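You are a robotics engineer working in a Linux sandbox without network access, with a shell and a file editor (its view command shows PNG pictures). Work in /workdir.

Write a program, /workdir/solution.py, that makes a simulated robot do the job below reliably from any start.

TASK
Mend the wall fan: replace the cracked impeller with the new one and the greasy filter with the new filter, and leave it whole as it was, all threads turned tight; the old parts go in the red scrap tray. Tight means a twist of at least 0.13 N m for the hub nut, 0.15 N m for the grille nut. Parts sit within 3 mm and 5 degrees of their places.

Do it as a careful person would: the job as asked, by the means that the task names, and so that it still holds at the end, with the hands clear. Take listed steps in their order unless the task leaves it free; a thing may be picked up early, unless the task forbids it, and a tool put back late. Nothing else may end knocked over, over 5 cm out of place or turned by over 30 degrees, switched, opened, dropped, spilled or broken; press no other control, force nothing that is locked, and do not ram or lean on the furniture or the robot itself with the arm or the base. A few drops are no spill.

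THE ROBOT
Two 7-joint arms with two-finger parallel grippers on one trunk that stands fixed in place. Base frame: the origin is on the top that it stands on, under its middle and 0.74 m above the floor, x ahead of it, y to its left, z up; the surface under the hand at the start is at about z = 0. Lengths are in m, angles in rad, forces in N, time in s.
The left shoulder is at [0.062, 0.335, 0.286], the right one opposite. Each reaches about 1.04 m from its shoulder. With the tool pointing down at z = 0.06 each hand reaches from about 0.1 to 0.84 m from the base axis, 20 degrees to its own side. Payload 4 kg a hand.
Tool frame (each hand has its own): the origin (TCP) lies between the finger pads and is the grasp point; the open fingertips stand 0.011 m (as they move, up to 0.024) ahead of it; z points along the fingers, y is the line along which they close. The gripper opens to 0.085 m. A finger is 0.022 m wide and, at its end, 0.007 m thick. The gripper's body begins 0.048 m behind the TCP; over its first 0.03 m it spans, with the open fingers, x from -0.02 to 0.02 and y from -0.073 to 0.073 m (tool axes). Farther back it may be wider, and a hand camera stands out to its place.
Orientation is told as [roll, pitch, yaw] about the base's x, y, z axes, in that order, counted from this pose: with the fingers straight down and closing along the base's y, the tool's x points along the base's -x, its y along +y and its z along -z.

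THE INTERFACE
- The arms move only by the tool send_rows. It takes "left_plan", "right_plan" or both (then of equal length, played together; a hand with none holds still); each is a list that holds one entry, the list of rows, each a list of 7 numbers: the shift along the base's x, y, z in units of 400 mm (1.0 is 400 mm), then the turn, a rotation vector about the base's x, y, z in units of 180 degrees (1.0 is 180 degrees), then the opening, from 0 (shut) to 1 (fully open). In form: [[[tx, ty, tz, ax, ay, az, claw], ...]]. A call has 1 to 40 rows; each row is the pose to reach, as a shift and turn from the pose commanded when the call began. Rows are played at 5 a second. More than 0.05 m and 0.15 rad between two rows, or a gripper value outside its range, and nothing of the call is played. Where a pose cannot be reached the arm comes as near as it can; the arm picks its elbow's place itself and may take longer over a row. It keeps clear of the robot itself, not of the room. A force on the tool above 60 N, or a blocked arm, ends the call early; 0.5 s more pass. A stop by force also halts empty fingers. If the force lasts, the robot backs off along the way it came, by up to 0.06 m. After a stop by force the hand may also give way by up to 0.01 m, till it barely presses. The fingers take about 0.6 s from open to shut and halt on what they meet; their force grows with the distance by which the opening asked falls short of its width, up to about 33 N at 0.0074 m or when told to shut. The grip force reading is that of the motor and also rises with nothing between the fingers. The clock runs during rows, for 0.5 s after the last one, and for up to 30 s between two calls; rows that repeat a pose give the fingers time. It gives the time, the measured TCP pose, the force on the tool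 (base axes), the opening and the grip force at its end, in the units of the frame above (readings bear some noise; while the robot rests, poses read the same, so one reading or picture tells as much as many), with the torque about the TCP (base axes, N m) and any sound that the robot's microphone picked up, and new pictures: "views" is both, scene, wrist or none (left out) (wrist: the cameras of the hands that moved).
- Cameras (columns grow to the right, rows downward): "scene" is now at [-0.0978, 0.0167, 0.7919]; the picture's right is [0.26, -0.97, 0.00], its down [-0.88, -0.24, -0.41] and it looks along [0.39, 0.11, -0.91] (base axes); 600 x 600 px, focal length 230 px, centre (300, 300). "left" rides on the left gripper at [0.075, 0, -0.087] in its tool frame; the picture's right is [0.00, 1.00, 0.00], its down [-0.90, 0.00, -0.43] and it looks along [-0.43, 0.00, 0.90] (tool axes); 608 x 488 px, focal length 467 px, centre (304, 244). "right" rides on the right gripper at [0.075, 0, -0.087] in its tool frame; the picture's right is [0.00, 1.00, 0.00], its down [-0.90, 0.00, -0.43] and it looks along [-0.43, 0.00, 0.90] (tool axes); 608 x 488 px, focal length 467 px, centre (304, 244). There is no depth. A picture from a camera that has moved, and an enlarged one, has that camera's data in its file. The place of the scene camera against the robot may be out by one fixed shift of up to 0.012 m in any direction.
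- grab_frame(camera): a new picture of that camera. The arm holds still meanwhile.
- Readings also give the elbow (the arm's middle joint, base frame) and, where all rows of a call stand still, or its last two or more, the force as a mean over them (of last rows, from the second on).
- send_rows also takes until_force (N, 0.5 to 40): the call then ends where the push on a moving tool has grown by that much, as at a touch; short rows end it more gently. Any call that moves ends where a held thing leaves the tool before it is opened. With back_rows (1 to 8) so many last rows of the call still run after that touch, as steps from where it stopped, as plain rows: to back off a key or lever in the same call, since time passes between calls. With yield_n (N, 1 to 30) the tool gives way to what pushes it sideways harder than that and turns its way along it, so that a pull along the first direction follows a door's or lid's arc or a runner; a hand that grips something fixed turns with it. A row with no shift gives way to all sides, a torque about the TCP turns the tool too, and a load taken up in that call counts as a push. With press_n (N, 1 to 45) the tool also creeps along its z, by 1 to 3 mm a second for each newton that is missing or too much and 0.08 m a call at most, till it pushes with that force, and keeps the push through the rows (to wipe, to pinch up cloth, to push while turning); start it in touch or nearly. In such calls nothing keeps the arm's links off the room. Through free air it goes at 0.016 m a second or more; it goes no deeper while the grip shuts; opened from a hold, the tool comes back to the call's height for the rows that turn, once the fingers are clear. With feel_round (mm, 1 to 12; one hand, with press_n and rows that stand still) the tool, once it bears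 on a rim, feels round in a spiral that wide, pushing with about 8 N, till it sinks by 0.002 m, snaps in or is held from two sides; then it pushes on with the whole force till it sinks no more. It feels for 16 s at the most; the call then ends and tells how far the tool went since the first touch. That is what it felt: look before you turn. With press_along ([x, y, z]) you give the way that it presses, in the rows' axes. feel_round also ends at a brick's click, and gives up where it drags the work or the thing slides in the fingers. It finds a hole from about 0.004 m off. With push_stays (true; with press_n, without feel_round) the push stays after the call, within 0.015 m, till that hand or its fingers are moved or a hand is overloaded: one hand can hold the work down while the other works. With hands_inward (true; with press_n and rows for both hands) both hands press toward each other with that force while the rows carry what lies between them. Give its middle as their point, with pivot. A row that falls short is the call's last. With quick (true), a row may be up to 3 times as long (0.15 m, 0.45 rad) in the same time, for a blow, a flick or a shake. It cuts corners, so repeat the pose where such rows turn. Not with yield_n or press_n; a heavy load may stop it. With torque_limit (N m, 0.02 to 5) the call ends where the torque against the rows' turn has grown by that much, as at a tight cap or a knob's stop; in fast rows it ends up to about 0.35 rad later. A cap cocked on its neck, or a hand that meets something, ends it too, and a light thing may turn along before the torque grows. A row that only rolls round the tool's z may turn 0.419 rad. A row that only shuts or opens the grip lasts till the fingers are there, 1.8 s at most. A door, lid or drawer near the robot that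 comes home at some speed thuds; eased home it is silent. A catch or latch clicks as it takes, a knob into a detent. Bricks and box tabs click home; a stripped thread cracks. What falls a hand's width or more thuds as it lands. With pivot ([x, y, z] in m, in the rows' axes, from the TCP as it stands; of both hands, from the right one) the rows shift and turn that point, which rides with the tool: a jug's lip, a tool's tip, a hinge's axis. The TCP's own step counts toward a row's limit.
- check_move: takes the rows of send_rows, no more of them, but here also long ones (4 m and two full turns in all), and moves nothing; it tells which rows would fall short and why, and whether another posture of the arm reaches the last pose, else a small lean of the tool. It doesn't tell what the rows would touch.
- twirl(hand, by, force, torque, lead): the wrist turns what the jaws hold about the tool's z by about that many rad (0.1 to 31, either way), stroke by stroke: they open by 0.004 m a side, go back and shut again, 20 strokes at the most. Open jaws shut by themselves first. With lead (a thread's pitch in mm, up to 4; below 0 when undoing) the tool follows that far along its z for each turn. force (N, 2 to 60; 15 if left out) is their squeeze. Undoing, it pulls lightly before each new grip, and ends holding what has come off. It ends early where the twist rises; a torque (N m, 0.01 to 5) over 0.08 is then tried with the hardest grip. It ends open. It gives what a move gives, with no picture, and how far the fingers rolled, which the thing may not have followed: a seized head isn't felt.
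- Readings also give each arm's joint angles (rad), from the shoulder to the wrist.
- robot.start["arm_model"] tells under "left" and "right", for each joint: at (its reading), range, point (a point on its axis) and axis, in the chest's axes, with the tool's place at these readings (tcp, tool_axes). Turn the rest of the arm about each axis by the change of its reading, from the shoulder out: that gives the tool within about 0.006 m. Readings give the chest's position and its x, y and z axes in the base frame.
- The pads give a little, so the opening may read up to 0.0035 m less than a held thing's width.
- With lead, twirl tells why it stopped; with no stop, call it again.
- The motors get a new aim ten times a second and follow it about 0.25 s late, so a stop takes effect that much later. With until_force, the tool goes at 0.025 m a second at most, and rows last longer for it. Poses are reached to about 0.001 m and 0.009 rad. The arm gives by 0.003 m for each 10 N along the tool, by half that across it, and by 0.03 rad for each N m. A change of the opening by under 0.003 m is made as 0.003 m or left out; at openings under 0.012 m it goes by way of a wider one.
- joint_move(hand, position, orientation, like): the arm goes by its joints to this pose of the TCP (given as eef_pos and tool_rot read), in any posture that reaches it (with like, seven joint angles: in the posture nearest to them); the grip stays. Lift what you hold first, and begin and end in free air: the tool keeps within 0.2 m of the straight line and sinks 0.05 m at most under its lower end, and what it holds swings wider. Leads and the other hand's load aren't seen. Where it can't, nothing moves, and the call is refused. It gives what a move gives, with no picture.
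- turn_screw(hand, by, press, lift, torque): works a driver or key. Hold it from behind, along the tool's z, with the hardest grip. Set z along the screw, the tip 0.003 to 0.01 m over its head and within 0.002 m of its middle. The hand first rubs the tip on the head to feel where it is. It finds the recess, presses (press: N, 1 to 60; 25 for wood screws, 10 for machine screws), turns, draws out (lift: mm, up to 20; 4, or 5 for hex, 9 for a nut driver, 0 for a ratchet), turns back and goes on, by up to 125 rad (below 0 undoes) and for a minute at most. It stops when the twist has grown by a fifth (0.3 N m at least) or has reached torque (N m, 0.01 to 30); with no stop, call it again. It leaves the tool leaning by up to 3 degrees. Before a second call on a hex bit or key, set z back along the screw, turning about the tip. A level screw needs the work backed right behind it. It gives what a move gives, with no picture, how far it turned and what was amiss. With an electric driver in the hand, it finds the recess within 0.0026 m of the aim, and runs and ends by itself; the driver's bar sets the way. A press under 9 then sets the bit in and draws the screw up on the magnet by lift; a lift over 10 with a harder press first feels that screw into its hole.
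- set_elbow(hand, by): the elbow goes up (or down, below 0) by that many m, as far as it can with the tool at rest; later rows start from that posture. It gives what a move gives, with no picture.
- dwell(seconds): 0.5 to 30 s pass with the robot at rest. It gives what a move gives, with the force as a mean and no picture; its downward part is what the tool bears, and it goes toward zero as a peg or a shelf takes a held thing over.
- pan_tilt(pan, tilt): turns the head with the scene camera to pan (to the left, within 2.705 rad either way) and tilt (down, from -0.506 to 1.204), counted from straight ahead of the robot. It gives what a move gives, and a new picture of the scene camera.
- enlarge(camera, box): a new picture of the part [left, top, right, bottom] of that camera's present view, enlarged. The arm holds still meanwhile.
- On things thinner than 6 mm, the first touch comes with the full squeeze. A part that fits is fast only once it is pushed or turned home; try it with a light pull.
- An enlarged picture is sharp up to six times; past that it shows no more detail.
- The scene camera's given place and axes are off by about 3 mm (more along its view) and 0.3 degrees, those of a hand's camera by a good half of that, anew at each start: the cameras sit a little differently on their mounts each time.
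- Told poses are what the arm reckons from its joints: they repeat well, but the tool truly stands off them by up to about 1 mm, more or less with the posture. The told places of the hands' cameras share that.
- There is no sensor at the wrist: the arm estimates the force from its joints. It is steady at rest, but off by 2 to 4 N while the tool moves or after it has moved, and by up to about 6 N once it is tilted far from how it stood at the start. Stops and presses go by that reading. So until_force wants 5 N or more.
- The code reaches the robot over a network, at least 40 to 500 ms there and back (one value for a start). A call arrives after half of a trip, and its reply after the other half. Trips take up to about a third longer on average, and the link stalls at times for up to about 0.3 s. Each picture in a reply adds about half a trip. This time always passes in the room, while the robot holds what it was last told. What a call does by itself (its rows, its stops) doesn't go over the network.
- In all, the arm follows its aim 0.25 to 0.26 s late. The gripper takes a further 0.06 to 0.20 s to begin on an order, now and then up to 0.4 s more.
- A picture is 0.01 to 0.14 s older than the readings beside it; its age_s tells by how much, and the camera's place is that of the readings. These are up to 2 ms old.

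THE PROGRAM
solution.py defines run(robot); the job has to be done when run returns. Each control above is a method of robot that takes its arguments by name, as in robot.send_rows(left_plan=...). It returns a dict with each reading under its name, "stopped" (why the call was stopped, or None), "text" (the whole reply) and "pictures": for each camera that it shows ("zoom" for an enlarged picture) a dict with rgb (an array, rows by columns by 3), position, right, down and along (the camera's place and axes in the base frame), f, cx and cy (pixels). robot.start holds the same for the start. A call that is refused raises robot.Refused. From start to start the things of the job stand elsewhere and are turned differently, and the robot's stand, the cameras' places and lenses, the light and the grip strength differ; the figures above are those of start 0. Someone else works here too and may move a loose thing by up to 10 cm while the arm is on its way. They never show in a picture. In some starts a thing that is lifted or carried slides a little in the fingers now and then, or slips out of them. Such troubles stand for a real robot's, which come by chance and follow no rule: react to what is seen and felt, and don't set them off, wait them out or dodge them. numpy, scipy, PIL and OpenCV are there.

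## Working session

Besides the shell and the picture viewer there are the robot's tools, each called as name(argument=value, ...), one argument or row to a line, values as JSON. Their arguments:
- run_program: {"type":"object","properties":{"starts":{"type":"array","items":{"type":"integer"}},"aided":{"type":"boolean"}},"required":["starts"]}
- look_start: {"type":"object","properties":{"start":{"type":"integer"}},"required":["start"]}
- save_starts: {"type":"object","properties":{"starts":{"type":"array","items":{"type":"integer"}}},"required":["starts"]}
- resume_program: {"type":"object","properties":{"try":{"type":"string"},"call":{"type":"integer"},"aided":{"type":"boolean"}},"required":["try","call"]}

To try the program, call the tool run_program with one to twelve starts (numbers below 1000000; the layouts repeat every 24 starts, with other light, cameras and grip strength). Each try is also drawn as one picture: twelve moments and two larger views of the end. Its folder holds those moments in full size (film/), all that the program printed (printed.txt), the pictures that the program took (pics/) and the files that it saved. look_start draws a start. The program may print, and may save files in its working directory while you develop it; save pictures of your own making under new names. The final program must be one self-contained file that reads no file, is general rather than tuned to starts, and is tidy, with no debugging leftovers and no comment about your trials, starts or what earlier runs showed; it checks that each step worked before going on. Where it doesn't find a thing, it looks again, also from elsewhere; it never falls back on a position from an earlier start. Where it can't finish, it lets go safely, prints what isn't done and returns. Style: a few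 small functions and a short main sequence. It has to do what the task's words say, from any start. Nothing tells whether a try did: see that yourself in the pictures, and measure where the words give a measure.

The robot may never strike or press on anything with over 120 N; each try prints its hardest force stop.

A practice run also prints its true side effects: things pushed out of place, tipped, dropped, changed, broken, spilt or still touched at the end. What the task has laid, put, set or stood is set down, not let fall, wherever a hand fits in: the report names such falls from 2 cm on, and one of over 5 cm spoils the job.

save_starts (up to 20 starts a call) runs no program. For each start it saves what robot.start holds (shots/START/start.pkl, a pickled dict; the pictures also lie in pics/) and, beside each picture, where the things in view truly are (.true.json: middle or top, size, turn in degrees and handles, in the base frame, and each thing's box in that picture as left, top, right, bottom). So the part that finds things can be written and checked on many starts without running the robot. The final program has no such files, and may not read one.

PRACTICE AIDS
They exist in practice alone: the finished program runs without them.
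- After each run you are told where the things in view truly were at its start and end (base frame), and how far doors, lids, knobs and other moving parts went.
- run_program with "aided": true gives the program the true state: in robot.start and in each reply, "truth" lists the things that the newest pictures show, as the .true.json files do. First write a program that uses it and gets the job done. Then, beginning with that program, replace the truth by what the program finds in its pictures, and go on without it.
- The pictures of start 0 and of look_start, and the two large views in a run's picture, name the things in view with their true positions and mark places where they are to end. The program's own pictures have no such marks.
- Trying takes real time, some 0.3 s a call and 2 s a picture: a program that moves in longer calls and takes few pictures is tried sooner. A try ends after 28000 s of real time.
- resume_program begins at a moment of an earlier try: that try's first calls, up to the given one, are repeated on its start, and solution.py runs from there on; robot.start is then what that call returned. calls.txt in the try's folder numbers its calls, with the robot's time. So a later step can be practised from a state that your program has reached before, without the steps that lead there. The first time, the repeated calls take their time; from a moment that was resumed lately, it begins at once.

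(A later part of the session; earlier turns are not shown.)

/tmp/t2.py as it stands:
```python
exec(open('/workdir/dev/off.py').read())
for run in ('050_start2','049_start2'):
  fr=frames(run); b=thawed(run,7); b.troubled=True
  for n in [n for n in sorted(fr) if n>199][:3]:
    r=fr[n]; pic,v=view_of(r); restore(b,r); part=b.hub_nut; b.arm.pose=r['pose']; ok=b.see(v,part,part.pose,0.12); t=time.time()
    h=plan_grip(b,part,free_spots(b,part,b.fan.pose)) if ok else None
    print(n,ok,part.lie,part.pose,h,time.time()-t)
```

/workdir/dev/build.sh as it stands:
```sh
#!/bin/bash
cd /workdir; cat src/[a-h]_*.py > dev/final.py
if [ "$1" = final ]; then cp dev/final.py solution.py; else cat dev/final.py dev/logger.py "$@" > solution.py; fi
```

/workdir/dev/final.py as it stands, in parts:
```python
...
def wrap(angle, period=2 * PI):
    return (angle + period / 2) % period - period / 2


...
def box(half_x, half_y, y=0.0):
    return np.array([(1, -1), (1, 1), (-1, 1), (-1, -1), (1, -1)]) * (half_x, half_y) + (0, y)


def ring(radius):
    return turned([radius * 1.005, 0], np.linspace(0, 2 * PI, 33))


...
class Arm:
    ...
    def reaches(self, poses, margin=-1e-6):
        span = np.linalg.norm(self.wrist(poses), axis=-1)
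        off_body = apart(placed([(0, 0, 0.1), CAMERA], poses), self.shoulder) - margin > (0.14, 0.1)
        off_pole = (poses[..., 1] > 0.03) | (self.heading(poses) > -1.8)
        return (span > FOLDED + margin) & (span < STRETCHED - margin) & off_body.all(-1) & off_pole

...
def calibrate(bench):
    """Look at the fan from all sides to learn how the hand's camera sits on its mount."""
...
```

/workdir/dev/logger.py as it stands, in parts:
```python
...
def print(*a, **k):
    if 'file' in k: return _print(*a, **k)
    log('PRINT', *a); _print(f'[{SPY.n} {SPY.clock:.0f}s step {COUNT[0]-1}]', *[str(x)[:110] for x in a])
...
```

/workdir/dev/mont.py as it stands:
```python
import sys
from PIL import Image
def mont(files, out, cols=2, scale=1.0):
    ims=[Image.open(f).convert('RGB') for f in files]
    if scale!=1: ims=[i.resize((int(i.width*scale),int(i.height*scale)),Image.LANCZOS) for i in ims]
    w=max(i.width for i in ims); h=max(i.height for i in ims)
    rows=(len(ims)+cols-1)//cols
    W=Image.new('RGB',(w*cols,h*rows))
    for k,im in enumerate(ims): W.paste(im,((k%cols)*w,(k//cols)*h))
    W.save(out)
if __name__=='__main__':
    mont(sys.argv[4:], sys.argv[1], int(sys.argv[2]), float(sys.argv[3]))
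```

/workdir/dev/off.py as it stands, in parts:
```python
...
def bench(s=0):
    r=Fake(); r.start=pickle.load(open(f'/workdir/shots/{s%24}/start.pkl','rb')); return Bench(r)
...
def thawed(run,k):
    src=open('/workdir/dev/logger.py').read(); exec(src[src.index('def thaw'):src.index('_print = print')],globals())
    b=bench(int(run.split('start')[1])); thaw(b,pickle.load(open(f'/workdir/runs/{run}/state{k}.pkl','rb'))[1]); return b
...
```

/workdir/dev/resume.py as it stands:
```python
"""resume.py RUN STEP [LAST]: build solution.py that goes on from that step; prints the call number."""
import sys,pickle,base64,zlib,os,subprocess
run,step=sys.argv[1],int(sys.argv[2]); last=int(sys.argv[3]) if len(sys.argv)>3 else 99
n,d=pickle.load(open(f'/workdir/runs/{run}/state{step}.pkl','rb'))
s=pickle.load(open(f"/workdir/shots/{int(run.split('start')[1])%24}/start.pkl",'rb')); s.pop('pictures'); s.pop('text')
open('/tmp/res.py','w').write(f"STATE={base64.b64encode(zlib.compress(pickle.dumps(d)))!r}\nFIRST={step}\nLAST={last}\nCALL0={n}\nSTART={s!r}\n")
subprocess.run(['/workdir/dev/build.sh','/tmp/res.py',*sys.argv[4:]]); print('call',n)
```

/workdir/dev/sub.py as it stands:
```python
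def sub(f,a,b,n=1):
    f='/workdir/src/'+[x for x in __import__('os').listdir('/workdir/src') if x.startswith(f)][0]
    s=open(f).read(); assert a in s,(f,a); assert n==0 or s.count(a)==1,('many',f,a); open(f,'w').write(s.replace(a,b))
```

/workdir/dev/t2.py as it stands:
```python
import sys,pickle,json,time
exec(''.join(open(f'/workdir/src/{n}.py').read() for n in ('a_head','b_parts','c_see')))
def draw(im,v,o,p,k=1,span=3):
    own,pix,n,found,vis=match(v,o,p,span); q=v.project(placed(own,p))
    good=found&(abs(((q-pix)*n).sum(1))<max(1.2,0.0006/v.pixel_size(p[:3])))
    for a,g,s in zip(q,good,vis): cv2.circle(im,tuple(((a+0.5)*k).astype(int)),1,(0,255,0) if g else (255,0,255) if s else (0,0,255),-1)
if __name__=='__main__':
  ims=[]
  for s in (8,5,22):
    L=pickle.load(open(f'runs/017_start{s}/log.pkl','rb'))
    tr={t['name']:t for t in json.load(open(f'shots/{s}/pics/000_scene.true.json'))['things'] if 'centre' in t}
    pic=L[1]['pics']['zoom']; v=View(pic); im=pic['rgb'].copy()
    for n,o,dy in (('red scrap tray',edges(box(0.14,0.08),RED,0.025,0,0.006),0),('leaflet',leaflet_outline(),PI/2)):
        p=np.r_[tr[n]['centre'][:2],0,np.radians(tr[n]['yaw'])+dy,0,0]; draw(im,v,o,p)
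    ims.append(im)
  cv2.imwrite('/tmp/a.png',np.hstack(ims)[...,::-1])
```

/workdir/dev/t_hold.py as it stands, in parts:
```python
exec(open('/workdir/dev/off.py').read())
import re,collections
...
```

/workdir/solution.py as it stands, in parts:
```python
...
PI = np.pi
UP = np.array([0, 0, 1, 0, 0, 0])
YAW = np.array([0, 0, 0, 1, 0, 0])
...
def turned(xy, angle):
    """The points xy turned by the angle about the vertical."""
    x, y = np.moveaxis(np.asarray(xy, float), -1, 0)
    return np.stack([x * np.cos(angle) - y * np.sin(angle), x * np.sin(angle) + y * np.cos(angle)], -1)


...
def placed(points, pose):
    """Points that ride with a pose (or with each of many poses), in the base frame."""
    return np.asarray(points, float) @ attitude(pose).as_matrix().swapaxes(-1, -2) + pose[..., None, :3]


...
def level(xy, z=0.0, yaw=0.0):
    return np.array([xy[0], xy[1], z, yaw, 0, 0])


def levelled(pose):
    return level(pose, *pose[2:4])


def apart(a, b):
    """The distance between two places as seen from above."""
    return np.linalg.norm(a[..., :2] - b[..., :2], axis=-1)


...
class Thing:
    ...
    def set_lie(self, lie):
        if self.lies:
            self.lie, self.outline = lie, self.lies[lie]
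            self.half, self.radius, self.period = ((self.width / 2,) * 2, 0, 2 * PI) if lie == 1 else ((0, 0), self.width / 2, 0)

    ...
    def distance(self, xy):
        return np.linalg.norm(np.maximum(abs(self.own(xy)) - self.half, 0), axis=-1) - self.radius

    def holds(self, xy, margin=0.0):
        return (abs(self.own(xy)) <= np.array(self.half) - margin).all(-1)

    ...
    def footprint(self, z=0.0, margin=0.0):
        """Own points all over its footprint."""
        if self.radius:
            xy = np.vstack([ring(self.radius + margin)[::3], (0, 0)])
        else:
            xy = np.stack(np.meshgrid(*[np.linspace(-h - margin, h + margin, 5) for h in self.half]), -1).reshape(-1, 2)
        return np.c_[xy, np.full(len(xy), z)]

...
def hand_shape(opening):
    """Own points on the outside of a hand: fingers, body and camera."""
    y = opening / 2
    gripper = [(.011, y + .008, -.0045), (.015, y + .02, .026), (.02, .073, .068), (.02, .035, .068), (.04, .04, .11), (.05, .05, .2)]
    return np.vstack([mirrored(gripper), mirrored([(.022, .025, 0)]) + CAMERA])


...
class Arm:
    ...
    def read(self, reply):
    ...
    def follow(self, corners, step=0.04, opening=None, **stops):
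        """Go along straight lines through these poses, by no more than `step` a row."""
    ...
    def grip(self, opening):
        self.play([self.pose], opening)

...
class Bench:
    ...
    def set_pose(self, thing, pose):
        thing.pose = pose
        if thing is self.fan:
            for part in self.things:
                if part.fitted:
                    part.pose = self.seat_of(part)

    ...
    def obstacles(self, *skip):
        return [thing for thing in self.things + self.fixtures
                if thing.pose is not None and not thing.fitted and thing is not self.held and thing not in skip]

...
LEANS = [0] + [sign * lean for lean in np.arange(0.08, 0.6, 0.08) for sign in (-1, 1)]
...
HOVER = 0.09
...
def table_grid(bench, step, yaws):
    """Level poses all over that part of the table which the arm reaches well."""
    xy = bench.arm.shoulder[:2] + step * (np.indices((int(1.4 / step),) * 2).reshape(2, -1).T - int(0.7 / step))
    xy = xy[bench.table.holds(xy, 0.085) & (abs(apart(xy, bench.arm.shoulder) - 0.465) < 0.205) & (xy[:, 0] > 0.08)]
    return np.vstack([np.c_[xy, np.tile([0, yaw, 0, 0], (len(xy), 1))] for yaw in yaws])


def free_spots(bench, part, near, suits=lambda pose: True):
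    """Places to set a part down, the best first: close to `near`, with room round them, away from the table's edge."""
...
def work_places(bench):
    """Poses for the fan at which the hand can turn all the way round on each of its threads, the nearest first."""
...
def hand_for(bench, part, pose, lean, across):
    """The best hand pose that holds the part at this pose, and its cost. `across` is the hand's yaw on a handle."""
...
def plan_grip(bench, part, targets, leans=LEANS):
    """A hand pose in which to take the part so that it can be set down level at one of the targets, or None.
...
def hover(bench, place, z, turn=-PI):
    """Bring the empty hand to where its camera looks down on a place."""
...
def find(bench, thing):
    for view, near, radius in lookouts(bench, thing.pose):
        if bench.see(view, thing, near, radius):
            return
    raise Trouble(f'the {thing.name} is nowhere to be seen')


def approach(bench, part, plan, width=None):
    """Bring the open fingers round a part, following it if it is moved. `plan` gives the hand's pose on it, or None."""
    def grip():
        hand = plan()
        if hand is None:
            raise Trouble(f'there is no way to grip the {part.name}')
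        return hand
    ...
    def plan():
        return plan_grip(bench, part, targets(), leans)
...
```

```bash
cd /workdir && python3 - <<'EOF'
import sys; sys.path.insert(0,'dev')
from sub import sub
sub('f','''def work_places(bench):
    """Poses for the fan at which the hand can turn all the way round on each of its threads, the nearest first."""
    fan, circle = bench.fan, np.vstack([placed(hand_shape(0.04), YAW * yaw) for yaw in np.arange(8) * PI / 4])
    poses = np.vstack([fan.pose * (1, 1, 0, 1, 0, 0), table_grid(bench, 0.015, fan.pose[3] + np.arange(-6, 7) * PI / 12)])
''','''def work_places(bench, turns=np.arange(-6, 7) * PI / 12):
    """Poses for the fan at which the hand can turn all the way round on each of its threads, the nearest first."""
    fan, circle = bench.fan, np.vstack([placed(hand_shape(0.04), YAW * yaw) for yaw in np.arange(8) * PI / 4])
    poses = np.vstack([fan.pose * (1, 1, 0, 1, 0, 0), table_grid(bench, 0.015, fan.pose[3] + turns)])
''')
sub('f','''def tipping(nut, hand):''','''def plan_slide(bench, part):
    """The shortest clear shift of the fan that leaves room to grip a part which lies beside it, or None."""
    fan, start = bench.fan, bench.fan.pose
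    others = np.vstack([placed(thing.footprint(), thing.pose)[:, :2] for thing in bench.obstacles(fan)])
    for shift in [level(place - start) for place in work_places(bench, np.zeros(1)) if apart(place, start) < 0.15]:
        room = fan.distance(others - np.linspace(0, shift[:2], 12)[:, None])
        if (room > np.minimum(room[0], 0.01) - 0.001).all() and fan.distance(part.pose - shift) > fan.distance(part.pose) + 0.03:
            fan.pose = start + shift
            cost = min(hand_for(bench, part, level(part.pose, 0, part.pose[3]), lean, across)[1]
                       for lean, across in product(LEANS[:7], np.arange(4) * PI / 2))
            fan.pose = start
            if cost < np.inf:
                return shift
    return None


def tipping(nut, hand):''')
sub('g','''def pick(bench, part, targets, leans=LEANS):''','''def slide_fan_from(bench, part):
    """Draw the fan along the table, by the topmost part in it, if that frees a part which lies too close beside it."""
    arm, fan = bench.arm, bench.fan
    top = max((one for one in bench.things if one.fitted and not one.pitch), key=lambda one: one.seat[1], default=None)
    shift = plan_slide(bench, part) if top and 0 < fan.distance(part.pose) < 0.1 else None
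    if shift is None:
        return
    approach(bench, top, lambda: plan_grip(bench, top, [top.pose], [0]))
    bench.home, start = levelled(fan.pose) if bench.home is None else bench.home, arm.pose
    arm.grip(0)
    arm.follow([start + shift], 0.005, until_force=20)
    bench.set_pose(fan, fan.pose + level(arm.pose - start))
    arm.grip(top.width + 0.014)
    arm.follow([arm.pose + UP * HOVER], 0.02)
    find(bench, fan)
    hover(bench, part.pose, 0.2)
    find(bench, part)


def pick(bench, part, targets, leans=LEANS):''')
sub('g','''        find(bench, part)
    approach(bench, part, plan)
''','''        find(bench, part)
        if plan() is None:
            slide_fan_from(bench, part)
    approach(bench, part, plan)
''')
EOF
cat src/a_head*; dev/build.sh final; cp keep/v5.py solution.py
cat > /tmp/t.py <<'EOF'
exec(open('/workdir/dev/off.py').read())
runs={}
for f in sorted(glob.glob('/workdir/runs/*/state14.pkl')):
    r=f.split('/')[-2]
    if os.path.exists(f.replace('14','13')) and os.path.exists(f.replace('state14','state10')): runs[int(r.split('start')[1])%24]=r
rng=np.random.default_rng(int(sys.argv[1])); tot=np.zeros(3,int)
for L in range(int(sys.argv[1]),24,2):
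    row=[]
    for k,who in ((13,0),(10,1)):
        b=thawed(runs[L],k); nut=b.hub_nut if who else b.nuts[0]; n=np.zeros(3,int); sh=[]; t0=time.time()
        for _ in range(40):
            while True:
                xy=b.fan.pose[:2]+turned(rng.uniform(-.15,.15,2),b.fan.pose[3])
                if 0.0135<b.fan.distance(xy)<0.05 and all(o.distance(xy)>0.014 for o in b.obstacles(nut)) and b.table.holds(xy,0.01): break
            nut.set_lie(int(rng.integers(2))); nut.pose=level(xy,0,rng.uniform(0,2*PI)); n[0]+=1
            if plan_grip(b,nut,free_spots(b,nut,b.fan.pose)) is None:
                n[1]+=1; s=plan_slide(b,nut)
                if s is not None:
                    p=b.fan.pose; b.set_pose(b.fan,p+s); ok=plan_grip(b,nut,free_spots(b,nut,b.fan.pose)) is not None; b.set_pose(b.fan,p)
                    n[2]+=ok; sh.append(int(1000*np.linalg.norm(s[:2])))
                else: sh.append(('no',min(b.obstacles(nut,b.fan),key=lambda o:o.distance(xy)).name,int(1000*min(o.distance(xy) for o in b.obstacles(nut,b.fan)))))
        tot+=n; row+=[n[1:],sh,round(time.time()-t0)]
    print(L,*row,flush=True)
print(tot)
EOF
(OMP_NUM_THREADS=1 timeout 560 python3 /tmp/t.py 0 > /tmp/o0 2>&1 &) ; OMP_NUM_THREADS=1 timeout 560 python3 /tmp/t.py 1 > /tmp/o1 2>&1; sleep 5; cat /tmp/o0 /tmp/o1 | cut -c1-420
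```

```text
"""Mend the wall fan: take it apart, scrap the old filter and impeller, fit the new ones, close it again.

The left arm does the work while the right one is held up out of its way. Every part is found by fitting its
outline to the pictures, and every step is checked and, if need be, done again. Lengths are in m, angles in rad.
A pose is [x, y, z, yaw, pitch, roll]: of a thing's foot, or of the point where a hand's pads pinch.
"""
from contextlib import suppress
from copy import copy
from dataclasses import dataclass
from itertools import islice, product

import cv2
import numpy as np
from scipy import ndimage, optimize
from scipy.spatial.transform import Rotation

PI = np.pi
UP = np.array([0, 0, 1, 0, 0, 0])
YAW = np.array([0, 0, 0, 1, 0, 0])


class Trouble(Exception):
    """A step did not go as it should."""


def wrap(angle, period=2 * PI):
    return (angle + period / 2) % period - period / 2


def turned(xy, angle):
    """The points xy turned by the angle about the vertical."""
    x, y = np.moveaxis(np.asarray(xy, float), -1, 0)
    return np.stack([x * np.cos(angle) - y * np.sin(angle), x * np.sin(angle) + y * np.cos(angle)], -1)


def attitude(pose):
    return Rotation.from_euler('ZYX', pose[..., 3:6])


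def placed(points, pose):
    """Points that ride with a pose (or with each of many poses), in the base frame."""
    return np.asarray(points, float) @ attitude(pose).as_matrix().swapaxes(-1, -2) + pose[..., None, :3]


def carried(pose, before, after):
    """Where a pose ends up if it is fixed to another that goes from `before` to `after`."""
    turn = attitude(after) * attitude(before).inv()
    angles = (turn * attitude(pose)).as_euler('ZYX')
    yaw = pose[3] + after[3] - before[3]
    return np.r_[after[:3] + turn.apply(pose[:3] - before[:3]), yaw + wrap(angles[0] - yaw), angles[1:]]


def level(xy, z=0.0, yaw=0.0):
    return np.array([xy[0], xy[1], z, yaw, 0, 0])


def levelled(pose):
    return level(pose, *pose[2:4])


def apart(a, b):
    """The distance between two places as seen from above."""
    return np.linalg.norm(a[..., :2] - b[..., :2], axis=-1)


def gap(a, b):
    """The distance between two places in space."""
    return np.linalg.norm(a[..., :3] - b[..., :3], axis=-1)

0 [2 2] [72, 57] 97 [8 4] [('no', 'scrap tray', 64), 60, 43, 43, ('no', 'arm', 102), 73, ('no', 'arm', 92), ('no', 'arm', 81)] 126
2 [8 3] [('no', 'arm', 67), ('no', 'arm', 108), ('no', 'arm', 115), 95, ('no', 'arm', 80), ('no', 'arm', 103), 143, 143] 100 [14  3] [('no', 'arm', 95), ('no', 'scrap tray', 35), 95, ('no', 'scrap tray', 19), ('no', 'arm', 84), ('no', 'arm', 86), ('no', 'arm', 107), ('no', 'arm', 116), 47, 95, ('no', 'arm', 104), ('no', 'arm', 88), ('no', 'scrap tray', 15), ('no', 'arm', 99)] 110
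1 [15  3] [('no', 'scrap tray', 88), ('no', 'scrap tray', 14), ('no', 'scrap tray', 55), ('no', 'scrap tray', 70), ('no', 'leaflet', 23), ('no', 'scrap tray', 95), ('no', 'scrap tray', 89), 109, ('no', 'leaflet', 34), 109, ('no', 'scrap tray', 37), ('no', 'scrap tray', 134), 109, ('no', 'scrap tray', 29), ('no', 'scrap tray', 31)] 98 [19 12] [110, 137, 110, 110, 110, ('no', 'scrap tray', 41), ('no', 'scrap tray', 30)
3 [15 14] [97, ('no', 'arm', 116), 48, 91, 36, 52, 38, 63, 58, 48, 85, 38, 48, 63, 36] 155 [11  9] [81, 68, 126, 33, 126, 141, 36, 66, 96, ('no', 'foot of the pole', 78), ('no', 'scrap tray', 126)] 130
```

```bash
cd /workdir && pkill -f /tmp/t.py; cat > /tmp/t.py <<'EOF'
exec(open('/workdir/dev/off.py').read())
runs={}
for f in sorted(glob.glob('/workdir/runs/*/state14.pkl')):
    r=f.split('/')[-2]
    if os.path.exists(f.replace('state14','state13')) and os.path.exists(f.replace('state14','state10')): runs[int(r.split('start')[1])%24]=r
def grippable(b,nut,leans=LEANS):
    return any(hand_for(b,nut,nut.pose,l,a)[1]<np.inf for l in leans for a in ([0] if nut.radius else np.arange(4)*PI/2))
ims=[]
for L in range(int(sys.argv[1]),24,2):
    b=thawed(runs[L],13); nut=b.nuts[0]; fan=b.fan; p0=fan.pose; t0=time.time()
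    others=np.vstack([placed(t.footprint(),t.pose)[:,:2] for t in b.obstacles(fan,nut)])
    def clear(s):
        room=fan.distance(others-np.linspace(0,s[:2],12)[:,None]); return (room>np.minimum(room[0],0.01)-0.001).all()
    W=[level(p-p0) for p in work_places(b,np.zeros(1)) if apart(p,p0)<0.15]; W=[s for s in W if clear(s)]
    A=[level(turned([r,0],a)) for r in (0.04,0.07,0.1) for a in np.arange(12)*PI/6]; A=[s for s in A if clear(s) and b.table.holds(placed(fan.footprint(),p0+s),-0.02).all() and b.arm.reaches(p0+s+UP*0.105)]
    im=np.full((400,400,3),255,np.uint8); P=lambda xy:np.round(np.c_[200-(xy[:,1]-p0[1])*520,200-(xy[:,0]-p0[0])*520]).astype('i4')
    for t in [b.table]+b.obstacles(nut):
        if t.name=='wall': continue
        c=np.vstack([ring(t.radius+1e-4)+o for o in box(*t.half)]); c=cv2.convexHull(P(placed(np.c_[c,np.zeros(len(c))],t.pose)))
        cv2.polylines(im,[c],True,{'scrap tray':(0,0,255),'fan':(0,120,0),'table':(0,150,200),'leaflet':(200,0,200)}.get(t.name,(0,0,0)),1)
    n=np.zeros(5,int)
    for d in (0.016,0.035):
      for k in range(4):
        for u in np.linspace(-0.085,0.085,5):
            xy=p0[:2]+turned([0.085+d,u],p0[3]+k*PI/2)
            if not(all(o.distance(xy)>0.014 for o in b.obstacles(nut)) and b.table.holds(xy,0.01)): continue
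            nut.pose=level(xy)
            def freed(S):
                for s in S:
                    if fan.distance(nut.pose-s)>d+0.025 and fan.distance(nut.pose-0.1*s)>=d-0.001:
                        fan.pose=p0+s; ok=grippable(b,nut,LEANS[:7]); fan.pose=p0
                        if ok: return True
            if grippable(b,nut): c=0
            else:
                fan.pose=level((5,5)); g=grippable(b,nut); fan.pose=p0
                c=4 if not g else 1 if freed(W[::2]) else 2 if freed(A) else 3
            n[c]+=1; cv2.circle(im,tuple(map(int,P(xy[None])[0])),4,[(200,200,200),(0,200,0),(255,0,0),(0,140,255),(0,0,255)][c],-1)
    cv2.putText(im,str(L),(10,30),0,1,(0,0,0)); cv2.imwrite(f'/tmp/L{L:02d}.png',im)
    print(L,n,len(W),len(A),round(time.time()-t0),flush=True)
EOF
(OMP_NUM_THREADS=1 timeout 560 python3 /tmp/t.py 0 > /tmp/o0 2>&1 &) ; OMP_NUM_THREADS=1 timeout 560 python3 /tmp/t.py 1 > /tmp/o1 2>&1; sleep 15; cat /tmp/o0 /tmp/o1 | cut -c1-420; python3 dev/mont.py /tmp/m.png 6 0.66 /tmp/L??.png
```

```text
0 [33  6  0  1  0] 84 33 4
2 [23  2  0  5  0] 11 7 1
4 [28 11  0  1  0] 107 30 5
6 [25  3  6  6  0] 27 16 5
8 [21  4  1  7  0] 24 14 3
10 [24  0  8  6  0] 12 16 3
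12 [29  4  0  5  0] 47 20 6
14 [28  0  2  7  0] 8 10 2
16 [22  4  7  7  0] 26 22 8
18 [24  4  0  4  0] 61 19 4
20 [26 14  0  0  0] 37 27 3
22 [14  9  4  4  0] 43 14 3
1 [18  7  0  6  0] 47 14 5
3 [26 14  0  0  0] 68 27 4
5 [31  3  3  3  0] 38 23 4
7 [19  3  4  7  0] 13 12 3
9 [24  8  0  7  0] 37 22 5
11 [33  0  1  6  0] 24 24 5
13 [28  3  0  5  0] 16 11 2
15 [29  2  3  6  0] 18 19 4
17 [24 16  0  0  0] 101 23 4
19 [26  1  6  4  0] 23 19 3
21 [23 10  1  5  0] 54 25 7
23 [26  8  0  6  0] 53 23 7
```

View /tmp/m.png

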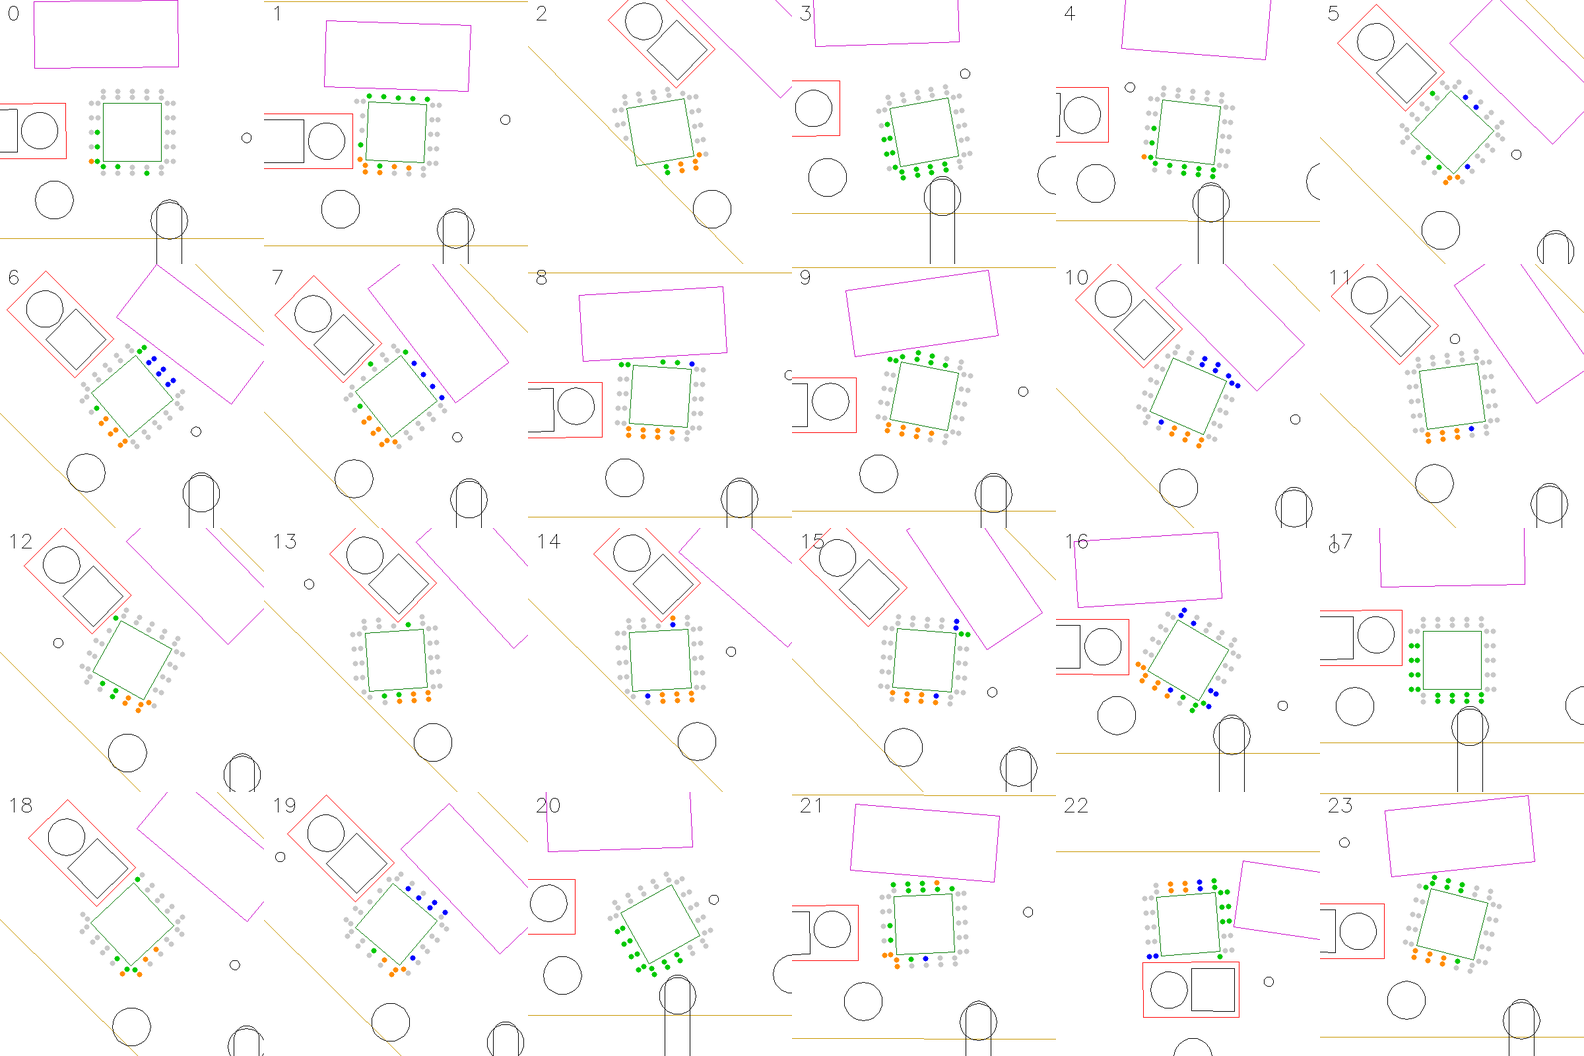

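```bash
cd /workdir && sed -e 's/b=thawed(runs\[L\],13); nut=b.nuts\[0\]/b=thawed(runs[L],14); nut=b.nuts[1]; nut.pose=level((3,3))/' -e 's/apart(p,p0)<0.15/apart(p,p0)<0.3/' -e 's/(0.04,0.07,0.1)/(0.04,0.07,0.1,0.15,0.2)/' /tmp/t.py > /tmp/t2.py
(OMP_NUM_THREADS=1 timeout 560 python3 /tmp/t2.py 0 > /tmp/o0 2>&1 &) ; OMP_NUM_THREADS=1 timeout 560 python3 /tmp/t2.py 1 > /tmp/o1 2>&1; sleep 25; cat /tmp/o0 /tmp/o1 | tr -d '[]' | awk '{print; for(i=2;i<=6;i++) s[i]+=$i} END{print s[2],s[3],s[4],s[5],s[6]}'
```

```text
0 33  6  0  1  0 233 38 7
2 23  2  0  5  0 17 9 2
4 28 11  0  1  0 207 37 6
6 25  2  8  5  0 27 22 5
8 21  7  0  5  0 109 20 7
10 25  7  1  6  0 17 22 4
12 29  4  0  5  0 103 23 9
14 29  2  1  5  0 9 13 2
16 22  7  4  7  0 109 24 15
18 24  4  0  4  0 111 22 4
20 26 14  0  0  0 192 37 3
22 14 15  2  0  0 117 19 2
1 18  9  0  4  0 126 19 9
3 26 14  0  0  0 242 37 4
5 31  3  4  2  0 78 28 6
7 19  3  4  7  0 14 15 3
9 24 10  0  5  0 151 27 12
11 33  1  0  6  0 26 24 4
13 29  2  0  5  0 18 12 2
15 29  0  5  6  0 17 18 3
17 24 15  0  0  0 180 27 4
19 26  1  7  3  0 25 21 3
21 24 10  0  5  0 136 29 12
23 27  7  0  6  0 149 28 15
609 156 36 93 0
```

```bash
cd /workdir && python3 - <<'EOF'
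import sys; sys.path.insert(0,'dev')
from sub import sub
sub('f','if apart(place, start) < 0.15]','if apart(place, start) < 0.25]')
sub('f','for lean, across in product(LEANS[:7], np.arange(4) * PI / 2))','for lean, across in product(LEANS[:7], [0] if part.radius else np.arange(4) * PI / 2))')
EOF
ls runs/*start{20,44,68,92}/state13.pkl 2>/dev/null
cat > /tmp/x.py <<'EOF'
CALL0=378
_thaw0=thaw
def thaw(b,d):
    _thaw0(b,d); b.arm.read(SPY.start); b.arm.opening=b.arm.width
    b.set_pose(b.fan,level((0.211,0.053),0,b.fan.pose[3]+wrap(np.radians(-59)-b.fan.pose[3],PI)))
    b.nuts[0].pose=level((0.137,-0.022)); b.nuts[1].pose=level((0.262,-0.125)); b.mount=np.zeros(6)
    calibrate(b)
EOF
r=$(ls -d runs/*start{20,44,68,92}/state13.pkl 2>/dev/null | sort | tail -1 | cut -d/ -f2); echo $r; python3 dev/resume.py $r 13 99 /tmp/x.py
```

```text
runs/026_start20/state13.pkl
runs/063_start92/state13.pkl
063_start92
call 655
```

resume_program(
  try="067_start116",
  call=378,
  aided=true,
)

```text
start 116: the program ran to its end; ended at 2219 s after 298 calls; force stops 0; side effects: none; picture: runs/068_start116/film.png
truly, at the start (base frame, m): fan housing middle [0.167, 0.147, 0.055], turned -59.0 degrees; new impeller middle [0.052, -0.127, 0.012], turned 66.0 degrees; new filter middle [0.346, -0.229, 0.011], turned 38.0 degrees; fan grille middle [0.167, 0.147, 0.097], turned -59.0 degrees; grille nut middle [0.128, 0.211, 0.107], turned -59.0 degrees; grille nut middle [0.206, 0.084, 0.107], turned -59.0 degrees; greasy filter middle [0.167, 0.147, 0.083], turned -59.0 degrees; red scrap tray top [0.26, 0.44, 0.004], turned -90.0 degrees; leaflet middle [0.525, 0.171, 0.133], turned -88.0 degrees; red scrap tray middle [0.26, 0.44, 0.013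], turned -90.0 degrees
truly, at the end (base frame, m): fan housing middle [0.169, 0.148, 0.055], turned -58.0 degrees; new filter middle [0.168, 0.148, 0.083], turned 122.0 degrees; fan grille middle [0.17, 0.148, 0.097], turned -58.0 degrees; grille nut middle [0.13, 0.211, 0.107], turned -178.0 degrees; grille nut middle [0.207, 0.085, 0.107], turned 25.0 degrees; cracked impeller middle [0.261, 0.377, 0.016], turned 15.0 degrees; greasy filter middle [0.259, 0.505, 0.015], turned 0.0 degrees; red scrap tray top [0.26, 0.44, 0.004], turned -90.0 degrees
[404 1230s step 13] Trouble: there is no clear way for the hand
[460 1454s step 14] Trouble: there is nothing between the fingers
[567 1772s step 14] Trouble: the grille nut does not sit right
[676 2219s step 16] The fan is mended.
```

```bash
cd /workdir && cat dev/show.sh; PAT='' W=210; grep -v '^\[[ 0-9.]*\] *\. \(join\)' runs/068_start116/log.txt | sed -n '22,75p' | cut -c1-200
```

```text
#!/bin/bash
# show.sh RUN FROMSTEP [TOSTEP] : results and troubles only
f=/workdir/runs/$1/log.txt; to=$(( ${3:-98} + 1 ))
sed -n "/===== $2 /,/===== $to /p" $f | grep -E "${PAT:- < | ! |=====|PRINT|REFUSED|twirl|stopped|heard|reach|Error|File}" | sed 's/ el \[[^]]*\]//; s/  */ /g; s/stopped in row \([0-9]*\) (left hand): the force on the tool changed.*/touch \1/; s/ 0.000 0.000)/)/g; s/ [0-9.]*s$//' | cut -c1-${W:-170}
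[ 392 1208.7]   . send_ left_=1 (191.6 55.1 210.2 | -0.095 0.000 -0.002) f [-0.2, 4.0, 1.6] tz -0.03 w 0.0819 el [ 1.14  0.12  0.02  2.08 -0.    0.94  2.12] 
[ 392 1208.7] > fetch  grille nut
[ 392 1208.7]   > set_upright  grille nut
[ 392 1208.7]   > pick  grille nut 
[ 392 1208.7]     > find  grille nut
[ 393 1208.7]       < spot_fallen grille nut lie 0 r0.120 [0.9, 0.9, 0.6, 0.56, 0.48, 0.48] (136.0 -22.9 -0.2 | 0.000 0.000 0.000) ERR (-1.0 -0.9 -0.2) yaw 0.0 tilt 0 1.5s
[ 393 1208.7]       < see grille nut True r0.12 [] (136.0 -22.9 -0.2 | 0.000 0.000 0.000) ERR (-1.0 -0.9 -0.2) yaw 0.0 tilt 0 1.5s
[ 393 1208.7]     > approach  grille 
[ 393 1208.7]       > travel  (209.5 52.2 195.0 | -4.164 0.000 0.000) 0.062
[ 394 1215.2]         . send_ left_=18 (209.3 52.2 215.5 | 2.117 -0.002 0.003) f [0.3, 2.4, 2.0] tz 0.04 w 0.0621 el [ 1.24  0.13  0.19  2.04 -0.04  0.97 -0.01] 
[ 394 1215.2]       > find  grille
[ 395 1215.2]         < see fan True r0.12 [0.98, 0.56, 0.38, 0.19] (209.5 52.5 -0.1 | -1.023 0.000 0.000) ERR (-1.5 -0.5 -0.1) yaw 0.4 tilt 0 0.6s
[ 395 1215.2]         < spot grille z0.079 r0.006 [0.98] (209.5 52.5 78.9 | -1.023 0.000 0.000) ERR (-0.5 -0.5 -0.1) yaw 0.4 tilt 0 0.3s
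[ 395 1215.2]         < see grille True r0.12 [] (209.5 52.5 78.9 | -1.023 0.000 0.000) ERR (-0.5 -0.5 -0.1) yaw 0.4 tilt 0 0.8s
[ 396 1217.4]       . send_ left_=1 (209.5 52.3 215.1 | 2.115 0.002 -0.005) f [1.7, 4.3, 1.5] tz 0.06 w 0.042 el [ 1.24  0.13  0.19  2.05 -0.02  0.97 -0.02] 
[ 397 1218.2]       . send_ left_=1 (209.7 52.3 215.1 | 2.124 -0.002 0.003) f [0.5, 3.6, 2.6] tz 0.07 w 0.042 el [ 1.24  0.13  0.19  2.04 -0.04  0.97 -0.01] 
[ 398 1222.6]       . send_ left_=19 until=7 (209.7 53.1 124.9 | 2.115 0.002 -0.005) f [1.4, 3.5, 3.1] tz 0.12 w 0.042 el [ 1.25  0.31  0.22  2.2  -0.1   0.64  0.06] 
[ 398 1222.6]       < lower goal (209.5 52.5 104.9 | -4.165 0.000 0.000) height -0.0 0.0s
[ 399 1222.6]       < spot grille z0.079 r0.005 [0.96] (209.5 52.5 79.3 | -1.023 0.000 0.000) ERR (-0.5 -0.5 0.3) yaw 0.4 tilt 0 0.3s
[ 400 1224.6]     . send_ left_=1 (209.7 52.9 125.1 | 2.115 0.002 -0.005) f [1.9, 3.8, 5.7] tz 0.07 w 0.018 el [ 1.25  0.3   0.22  2.2  -0.1   0.64  0.06] 
[ 401 1226.7]     . send_ left_=7 until=20 (237.1 65.5 125.2 | 2.112 0.000 0.002) f [-4.9, -1.0, 2.5] tz 0.0 w 0.018 el [ 1.15  0.31  0.22  2.19 -0.11  0.65  0.18] 
[ 402 1228.5]     . send_ left_=1 (237.1 65.6 125.1 | 2.114 0.002 0.002) f [1.4, 2.0, 2.7] tz 0.08 w 0.0325 el [ 1.15  0.31  0.22  2.19 -0.11  0.65  0.18] 
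[ 403 1230.1]     . send_ left_=5 (239.6 66.6 215.2 | 2.112 0.004 0.001) f [3.2, 2.2, 3.0] tz -0.06 w 0.0325 el [ 1.16  0.14  0.22  2.04 -0.04  0.97  0.11] 
[ 403 1230.1]     > find  fan
[ 404 1230.1]       < see fan True r0.12 [0.98, 0.49, 0.31, 0.09] (236.3 65.1 -0.2 | -1.028 0.000 0.000) ERR (0.3 -0.9 -0.2) yaw 0.1 tilt 0 0.6s
[ 404 1230.1]     > hover  (136.0 -22.9 -0.2 | 0.000 0.000 0.000) 0.2
[ 404 1230.1]       > travel  (131.8 -3.4 200.0 | -4.503 0.000 0.000) 0.07
[ 404 1230.1]         ! travel Trouble('there is no clear way for the hand')
[ 404 1230.1]       ! hover Trouble('there is no clear way for the hand')
[ 404 1230.1]     ! pick Trouble('there is no clear way for the hand')
[ 404 1230.1]   ! fetch Trouble('there is no clear way for the hand')
[ 404 1230.1] PRINT Trouble: there is no clear way for the hand
[ 404 1230.1] > let_go 
[ 405 1232.2]   . send_ left_=1 (239.6 66.6 214.7 | 2.112 0.000 0.002) f [3.4, 2.2, 2.9] tz -0.09 w 0.0444 el [ 1.16  0.14  0.22  2.04 -0.04  0.97  0.11] 
[ 406 1232.9]   . send_ left_=1 (239.7 66.2 235.0 | 2.112 0.002 0.002) f [-0.1, 2.7, 1.5] tz 0.02 w 0.0444 el [ 1.16  0.11  0.22  2.   -0.03  1.04  0.1 ] 
[ 406 1232.9] > fetch  grille nut
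[ 406 1232.9]   > set_upright  grille nut
[ 406 1232.9]   > pick  grille nut  
[ 406 1232.9]     > approach  grille nut 
[ 406 1232.9]       > travel  (136.0 -22.9 96.3 | -5.797 0.000 0.000) 0.06
[ 407 1236.9]         . send_ left_=15 (135.7 -23.1 140.8 | 0.489 -0.002 -0.002) f [2.2, 3.2, 2.3] tz 0.15 w 0.0604 el [ 1.2   0.37 -0.2   2.03  0.11  0.76  1.18] 
[ 407 1236.9]       > find  grille nut
[ 408 1236.9]         < spot_fallen grille nut lie 0 r0.120 [0.98, 0.98, 0.71, 0.42, 0.37, 0.35] (135.5 -22.7 0.8 | 0.000 0.000 0.000) ERR (-1.5 -0.7 0.8) yaw 0.0 tilt 0 1.3s
[ 408 1236.9]         < see grille nut True r0.12 [] (135.5 -22.7 0.8 | 0.000 0.000 0.000) ERR (-1.5 -0.7 0.8) yaw 0.0 tilt 0 1.3s
[ 409 1239.7]       . send_ left_=1 (135.6 -22.2 141.1 | 0.483 -0.002 -0.002) f [2.7, 3.6, 1.7] tz -0.09 w 0.0405 el [ 1.2   0.36 -0.2   2.03  0.11  0.75  1.19] 
[ 410 1240.4]       . send_ left_=1 (135.7 -22.1 141.1 | 0.492 0.007 0.002) f [2.3, 3.0, 2.7] tz -0.01 w 0.0405 el [ 1.19  0.36 -0.21  2.03  0.1   0.75  1.2 ] 
[ 411 1245.6]       . send_ left_=23 until=7 (135.7 -23.0 26.5 | 0.480 -0.003 -0.002) f [0.9, 2.9, 1.5] tz 0.17 w 0.0405 el [ 1.26  0.63 -0.13  2.14  0.22  0.39  1.09] 
[ 411 1245.6]       < lower goal (135.5 -22.7 7.3 | -5.798 0.000 0.000) height -0.8 0.0s
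[ 412 1245.6]       < spot grille nut z0.001 r0.005 [0.94] (136.4 -22.3 -0.4 | 0.000 0.000 0.000) ERR (-0.6 -0.3 -0.4) yaw 0.0 tilt 0 0.0s
[ 412 1245.6]     > take_hold  grille nut
[ 413 1246.9]       . send_ left_=1 (135.6 -23.1 27.9 | 0.480 -0.003 -0.002) f [2.2, 2.5, 2.1] tz 0.01 w 0.0264 el [ 1.26  0.62 -0.13  2.14  0.22  0.39  1.09] 
[ 414 1246.9]       < measure_hold grille nut [1.0, 1.0] (137.4 -22.8 -1.1 | 0.000 0.000 -0.000) ERR (0.4 -0.8 -1.1) yaw 0.0 tilt 0 off (1.6 -0.5 -9.0) 0.0s
[ 414 1246.9]     > lift 
[ 415 1248.2]       . send_ left_=3 until=10 (135.3 -23.0 38.9 | 0.480 -0.003 -0.002) f [0.8, 2.6, 3.4] tz 0.09 w 0.0264 el [ 1.25  0.6  -0.14  2.13  0.21  0.43  1.1 ] 
```

```bash
cd /workdir && python3 - <<'EOF'
import sys; sys.path.insert(0,'dev')
from sub import sub
sub('g','''    find(bench, fan)
    hover(bench, part.pose, 0.2)
    find(bench, part)
''','''    find(bench, fan)
    find(bench, part)
''')
EOF
W=175 dev/show.sh 068_start116 14 14 | awk -F'[][ ]+' '$2>=535 && $2<=625' | grep -v "see grille nut\|spot_fallen" | cut -c1-175
```

```text
[ 535 1592.6] < measure_hold grille nut [0.82, 0.82, 0.9] (405.7 596.3 0.7 | -3.980) ERR (-0.3 -0.7 0.7) yaw 0.0 tilt 0 off (0.7 0.3 -6.7)
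[ 539 1600.3] < measure_hold grille nut [0.96, 0.96] (272.6 2.5 137.9 | -3.378 -0.002 0.004) ERR (-1.3 -1.5 -1.1) yaw -0.0 tilt 0 off (1.2 -0.8 -8.5)
[ 539 1600.3] < see fan True r0.11 [0.95, 0.63, 0.46, 0.43] (235.1 66.7 0.2 | -1.029) ERR (0.1 -0.3 0.2) yaw 0.1 tilt 0
[ 541 1604.9] . send_ left_=12 until=7 (273.9 3.9 132.4 | -1.890 0.000 -0.003) f [1.6, 3.8, 1.0] tz 0.06 w 0.0264 touch 12
[ 541 1604.9] < lower goal (274.4 4.1 113.6 | -1.898 0.004 0.000) height -1.2
[ 545 1627.5] . twirl by=3.6 lead=1.0 force=15 torqu=0.22 (271.1 2.3 130.7 | 0.346 -0.001 -0.002) f [2.0, 2.5, 3.0] tz 0.01 w 0.0393 fingers rolled: 3.595 | strokes: 2
[ 547 1641.5] . twirl by=3.6 lead=1.0 force=15 torqu=0.22 (271.8 3.2 129.6 | 0.337 0.005 0.002) f [1.1, 4.0, 1.0] tz 0.12 w 0.0408 fingers rolled: 3.595 | strokes: 2
[ 549 1655.4] . twirl by=3.6 lead=1.0 force=15 torqu=0.22 (272.5 2.9 128.8 | 0.337 0.002 0.002) f [0.4, 2.0, 2.4] tz 0.08 w 0.0393 fingers rolled: 3.595 | strokes: 2
[ 551 1669.4] . twirl by=3.6 lead=1.0 force=15 torqu=0.22 (271.6 3.0 129.1 | 0.339 0.000 -0.003) f [0.6, 3.0, 2.9] tz -0.07 w 0.0408 fingers rolled: 3.595 | strokes: 2
[ 553 1683.3] . twirl by=3.6 lead=1.0 force=15 torqu=0.22 (271.9 2.7 127.5 | 0.337 0.004 0.000) f [2.2, 2.6, 2.6] tz 0.2 w 0.0405 fingers rolled: 3.595 | strokes: 2
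[ 555 1697.2] . twirl by=3.6 lead=1.0 force=15 torqu=0.22 (272.0 2.6 127.4 | 0.345 0.000 0.003) f [2.1, 3.4, 2.0] tz 0.02 w 0.0405 fingers rolled: 3.595 | strokes: 2
[ 557 1710.8] . twirl by=3.6 lead=1.0 force=15 torqu=0.22 (271.2 2.7 127.4 | 0.330 -0.007 -0.002) f [1.5, 2.2, 1.9] tz 0.05 w 0.0408 fingers rolled: 3.595 | strokes: 2
[ 559 1724.7] . twirl by=3.6 lead=1.0 force=15 torqu=0.22 (272.3 2.9 126.3 | 0.342 -0.005 -0.007) f [2.8, 4.1, 3.4] tz 0.09 w 0.0396 fingers rolled: 3.595 | strokes: 2
[ 561 1738.6] . twirl by=3.6 lead=1.0 force=15 torqu=0.22 (271.2 2.4 126.2 | 0.337 -0.004 -0.003) f [1.5, 2.2, 3.8] tz 0.05 w 0.0408 fingers rolled: 3.595 | strokes: 2
[ 563 1756.1] . twirl by=3.6 lead=1.0 force=15 torqu=0.22 (272.0 2.8 125.2 | -2.623 0.002 0.002) f [3.6, 1.7, 1.5] tz 0.1 w 0.0405 fingers rolled: 0.733 | strokes: 2 | stopped
[ 565 1771.2] . twirl by=2 lead=1.0 force=15 torqu=0.22 (272.1 2.8 125.9 | -2.369 0.000 0.002) f [1.7, 2.5, 1.6] tz 0.04 w 0.0405 fingers rolled: 0.035 | strokes: 2 | stopped:
[ 567 1772.4] < see fan True r0.02 [0.94] (234.6 65.9 0.4 | -1.037) ERR (0.6 -1.1 0.4) yaw -0.4 tilt 0
[ 567 1772.4] < spot grille nut z0.099 r0.008 [0.9] (270.7 1.7 97.3 | -1.037) ERR (-1.3 -1.3 -1.7) yaw -0.0 tilt 0
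[ 567 1772.4] < sits_right False
[ 567 1772.4] PRINT Trouble: the grille nut does not sit right
[ 571 1778.0] < see fan True r0.19 [0.98, 0.58, 0.46, 0.43] (234.4 65.9 -0.6 | -1.036) ERR (0.4 -1.1 -0.6) yaw -0.4 tilt 0
[ 571 1778.0] < spot grille nut z0.099 r0.006 [0.85] (271.4 1.9 99.0 | -1.036) ERR (-0.6 -1.1 0.0) yaw -0.0 tilt 0
[ 574 1785.0] < lower goal (271.4 1.9 105.5 | -4.147) height 0.5
[ 575 1785.0] < spot grille nut z0.099 r0.005 [0.91] (271.5 2.0 99.4 | -1.036) ERR (-0.5 -1.0 0.4) yaw -0.0 tilt 0
[ 577 1808.9] . twirl by=-3.6 lead=-1.0 force=20 (272.6 3.3 126.3 | -2.356 0.004 0.002) f [2.8, 3.2, 1.7] tz 0.08 w 0.0408 fingers rolled: -3.595 | strokes: 3
[ 579 1825.4] . twirl by=-3.6 lead=-1.0 force=20 (271.7 2.7 126.6 | -2.342 0.002 0.000) f [0.7, 3.2, 2.3] tz 0.09 w 0.0393 fingers rolled: -3.595 | strokes: 2
[ 581 1841.8] . twirl by=-3.6 lead=-1.0 force=20 (271.6 2.8 127.2 | -2.345 0.000 -0.002) f [0.9, 4.3, 2.9] tz 0.02 w 0.0408 fingers rolled: -3.595 | strokes: 2
[ 583 1857.9] . twirl by=-3.6 lead=-1.0 force=20 (272.2 2.9 128.1 | -2.344 -0.004 0.002) f [1.0, 2.8, 1.2] tz 0.05 w 0.0405 fingers rolled: -3.595 | strokes: 2
[ 585 1873.9] . twirl by=-3.6 lead=-1.0 force=20 (271.6 2.6 128.7 | -2.346 -0.002 -0.004) f [2.4, 2.9, -0.2] tz -0.02 w 0.0408 fingers rolled: -3.595 | strokes: 2
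[ 587 1890.2] . twirl by=-3.6 lead=-1.0 force=20 (272.1 3.0 129.3 | -2.341 -0.002 0.002) f [0.7, 2.6, 2.6] tz 0.0 w 0.0405 fingers rolled: -3.595 | strokes: 2
[ 589 1906.2] . twirl by=-3.6 lead=-1.0 force=20 (271.8 2.6 129.8 | -2.344 0.000 -0.005) f [0.3, 2.4, 3.1] tz -0.05 w 0.0405 fingers rolled: -3.595 | strokes: 2
[ 591 1922.5] . twirl by=-3.6 lead=-1.0 force=20 (271.9 2.9 130.7 | -2.344) f [0.9, 4.1, 1.8] tz 0.08 w 0.0408 fingers rolled: -3.595 | strokes: 2
[ 593 1938.8] . twirl by=-3.6 lead=-1.0 force=20 (272.1 3.1 131.3 | -2.346 0.003 0.000) f [1.6, 4.2, 2.7] tz 0.04 w 0.0405 fingers rolled: -3.595 | strokes: 2
[ 595 1955.2] . twirl by=-3.6 lead=-1.0 force=20 (271.9 3.0 131.2 | -2.339 0.000 0.002) f [2.4, 2.9, 2.6] tz 0.09 w 0.0396 fingers rolled: -3.595 | strokes: 2
[ 597 1969.5] . twirl by=-3.6 lead=-1.0 force=20 (271.8 1.9 137.2 | -2.342 -0.002 -0.002) f [2.9, 3.0, 1.4] tz 0.02 w 0.0269 fingers rolled: -3.595 | strokes: 2 | stopped: it 
[ 599 1970.2] < measure_hold grille nut [0.82, 0.82, 0.82] (271.4 1.7 110.4 | -1.036) ERR (-0.6 -1.3 -0.6) yaw 0.0 tilt 0 off (0.4 0.0 -6.7)
[ 603 1977.0] < measure_hold grille nut [1.0, 1.0, 1.0] (99.7 -146.0 14.2 | -2.689) ERR (-1.3 -1.0 -0.8) yaw 0.0 tilt 0 off (-0.8 1.4 -6.6)
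[ 605 1980.4] . send_ left_=10 until=7 (100.9 -143.4 26.5 | 2.290 0.000 -0.005) f [2.2, 3.2, 2.8] tz -0.07 w 0.0269 touch 10
[ 605 1980.4] < lower goal (100.3 -143.1 6.6 | -3.995 -0.002 -0.002) height -0.1
[ 615 1995.7] < lower goal (100.6 -145.0 7.2 | -4.314) height -0.6
[ 616 1995.7] < spot grille nut z0.001 r0.005 [1.0] (100.5 -144.8 0.4 | -2.687) ERR (-0.5 -0.8 0.4) yaw -0.0 tilt 0
[ 618 1997.0] < measure_hold grille nut [0.99, 0.99, 0.99] (99.6 -144.9 0.2 | -2.687) ERR (-1.4 -0.9 0.2) yaw -0.0 tilt 0 off (0.2 0.9 -6.6)
[ 623 2006.7] < measure_hold grille nut [1.0, 1.0, 1.0] (270.5 1.6 139.3 | -0.287 -0.003 -0.002) ERR (-0.5 -1.4 0.3) yaw 0.0 tilt 0 off (1.8 0.1 -6.7)
[ 623 2006.7] < see fan True r0.11 [0.95, 0.63, 0.44, 0.22] (234.6 65.7 0.5 | -1.036) ERR (0.6 -1.3 0.5) yaw -0.4 tilt 0
[ 625 2011.5] . send_ left_=13 until=7 (272.4 3.3 131.6 | -1.903 -0.002 -0.005) f [1.4, 3.8, 3.1] tz 0.01 w 0.0264 touch 13
[ 625 2011.5] < lower goal (272.8 3.7 111.8 | -1.903 0.000 -0.007) height -0.2
```

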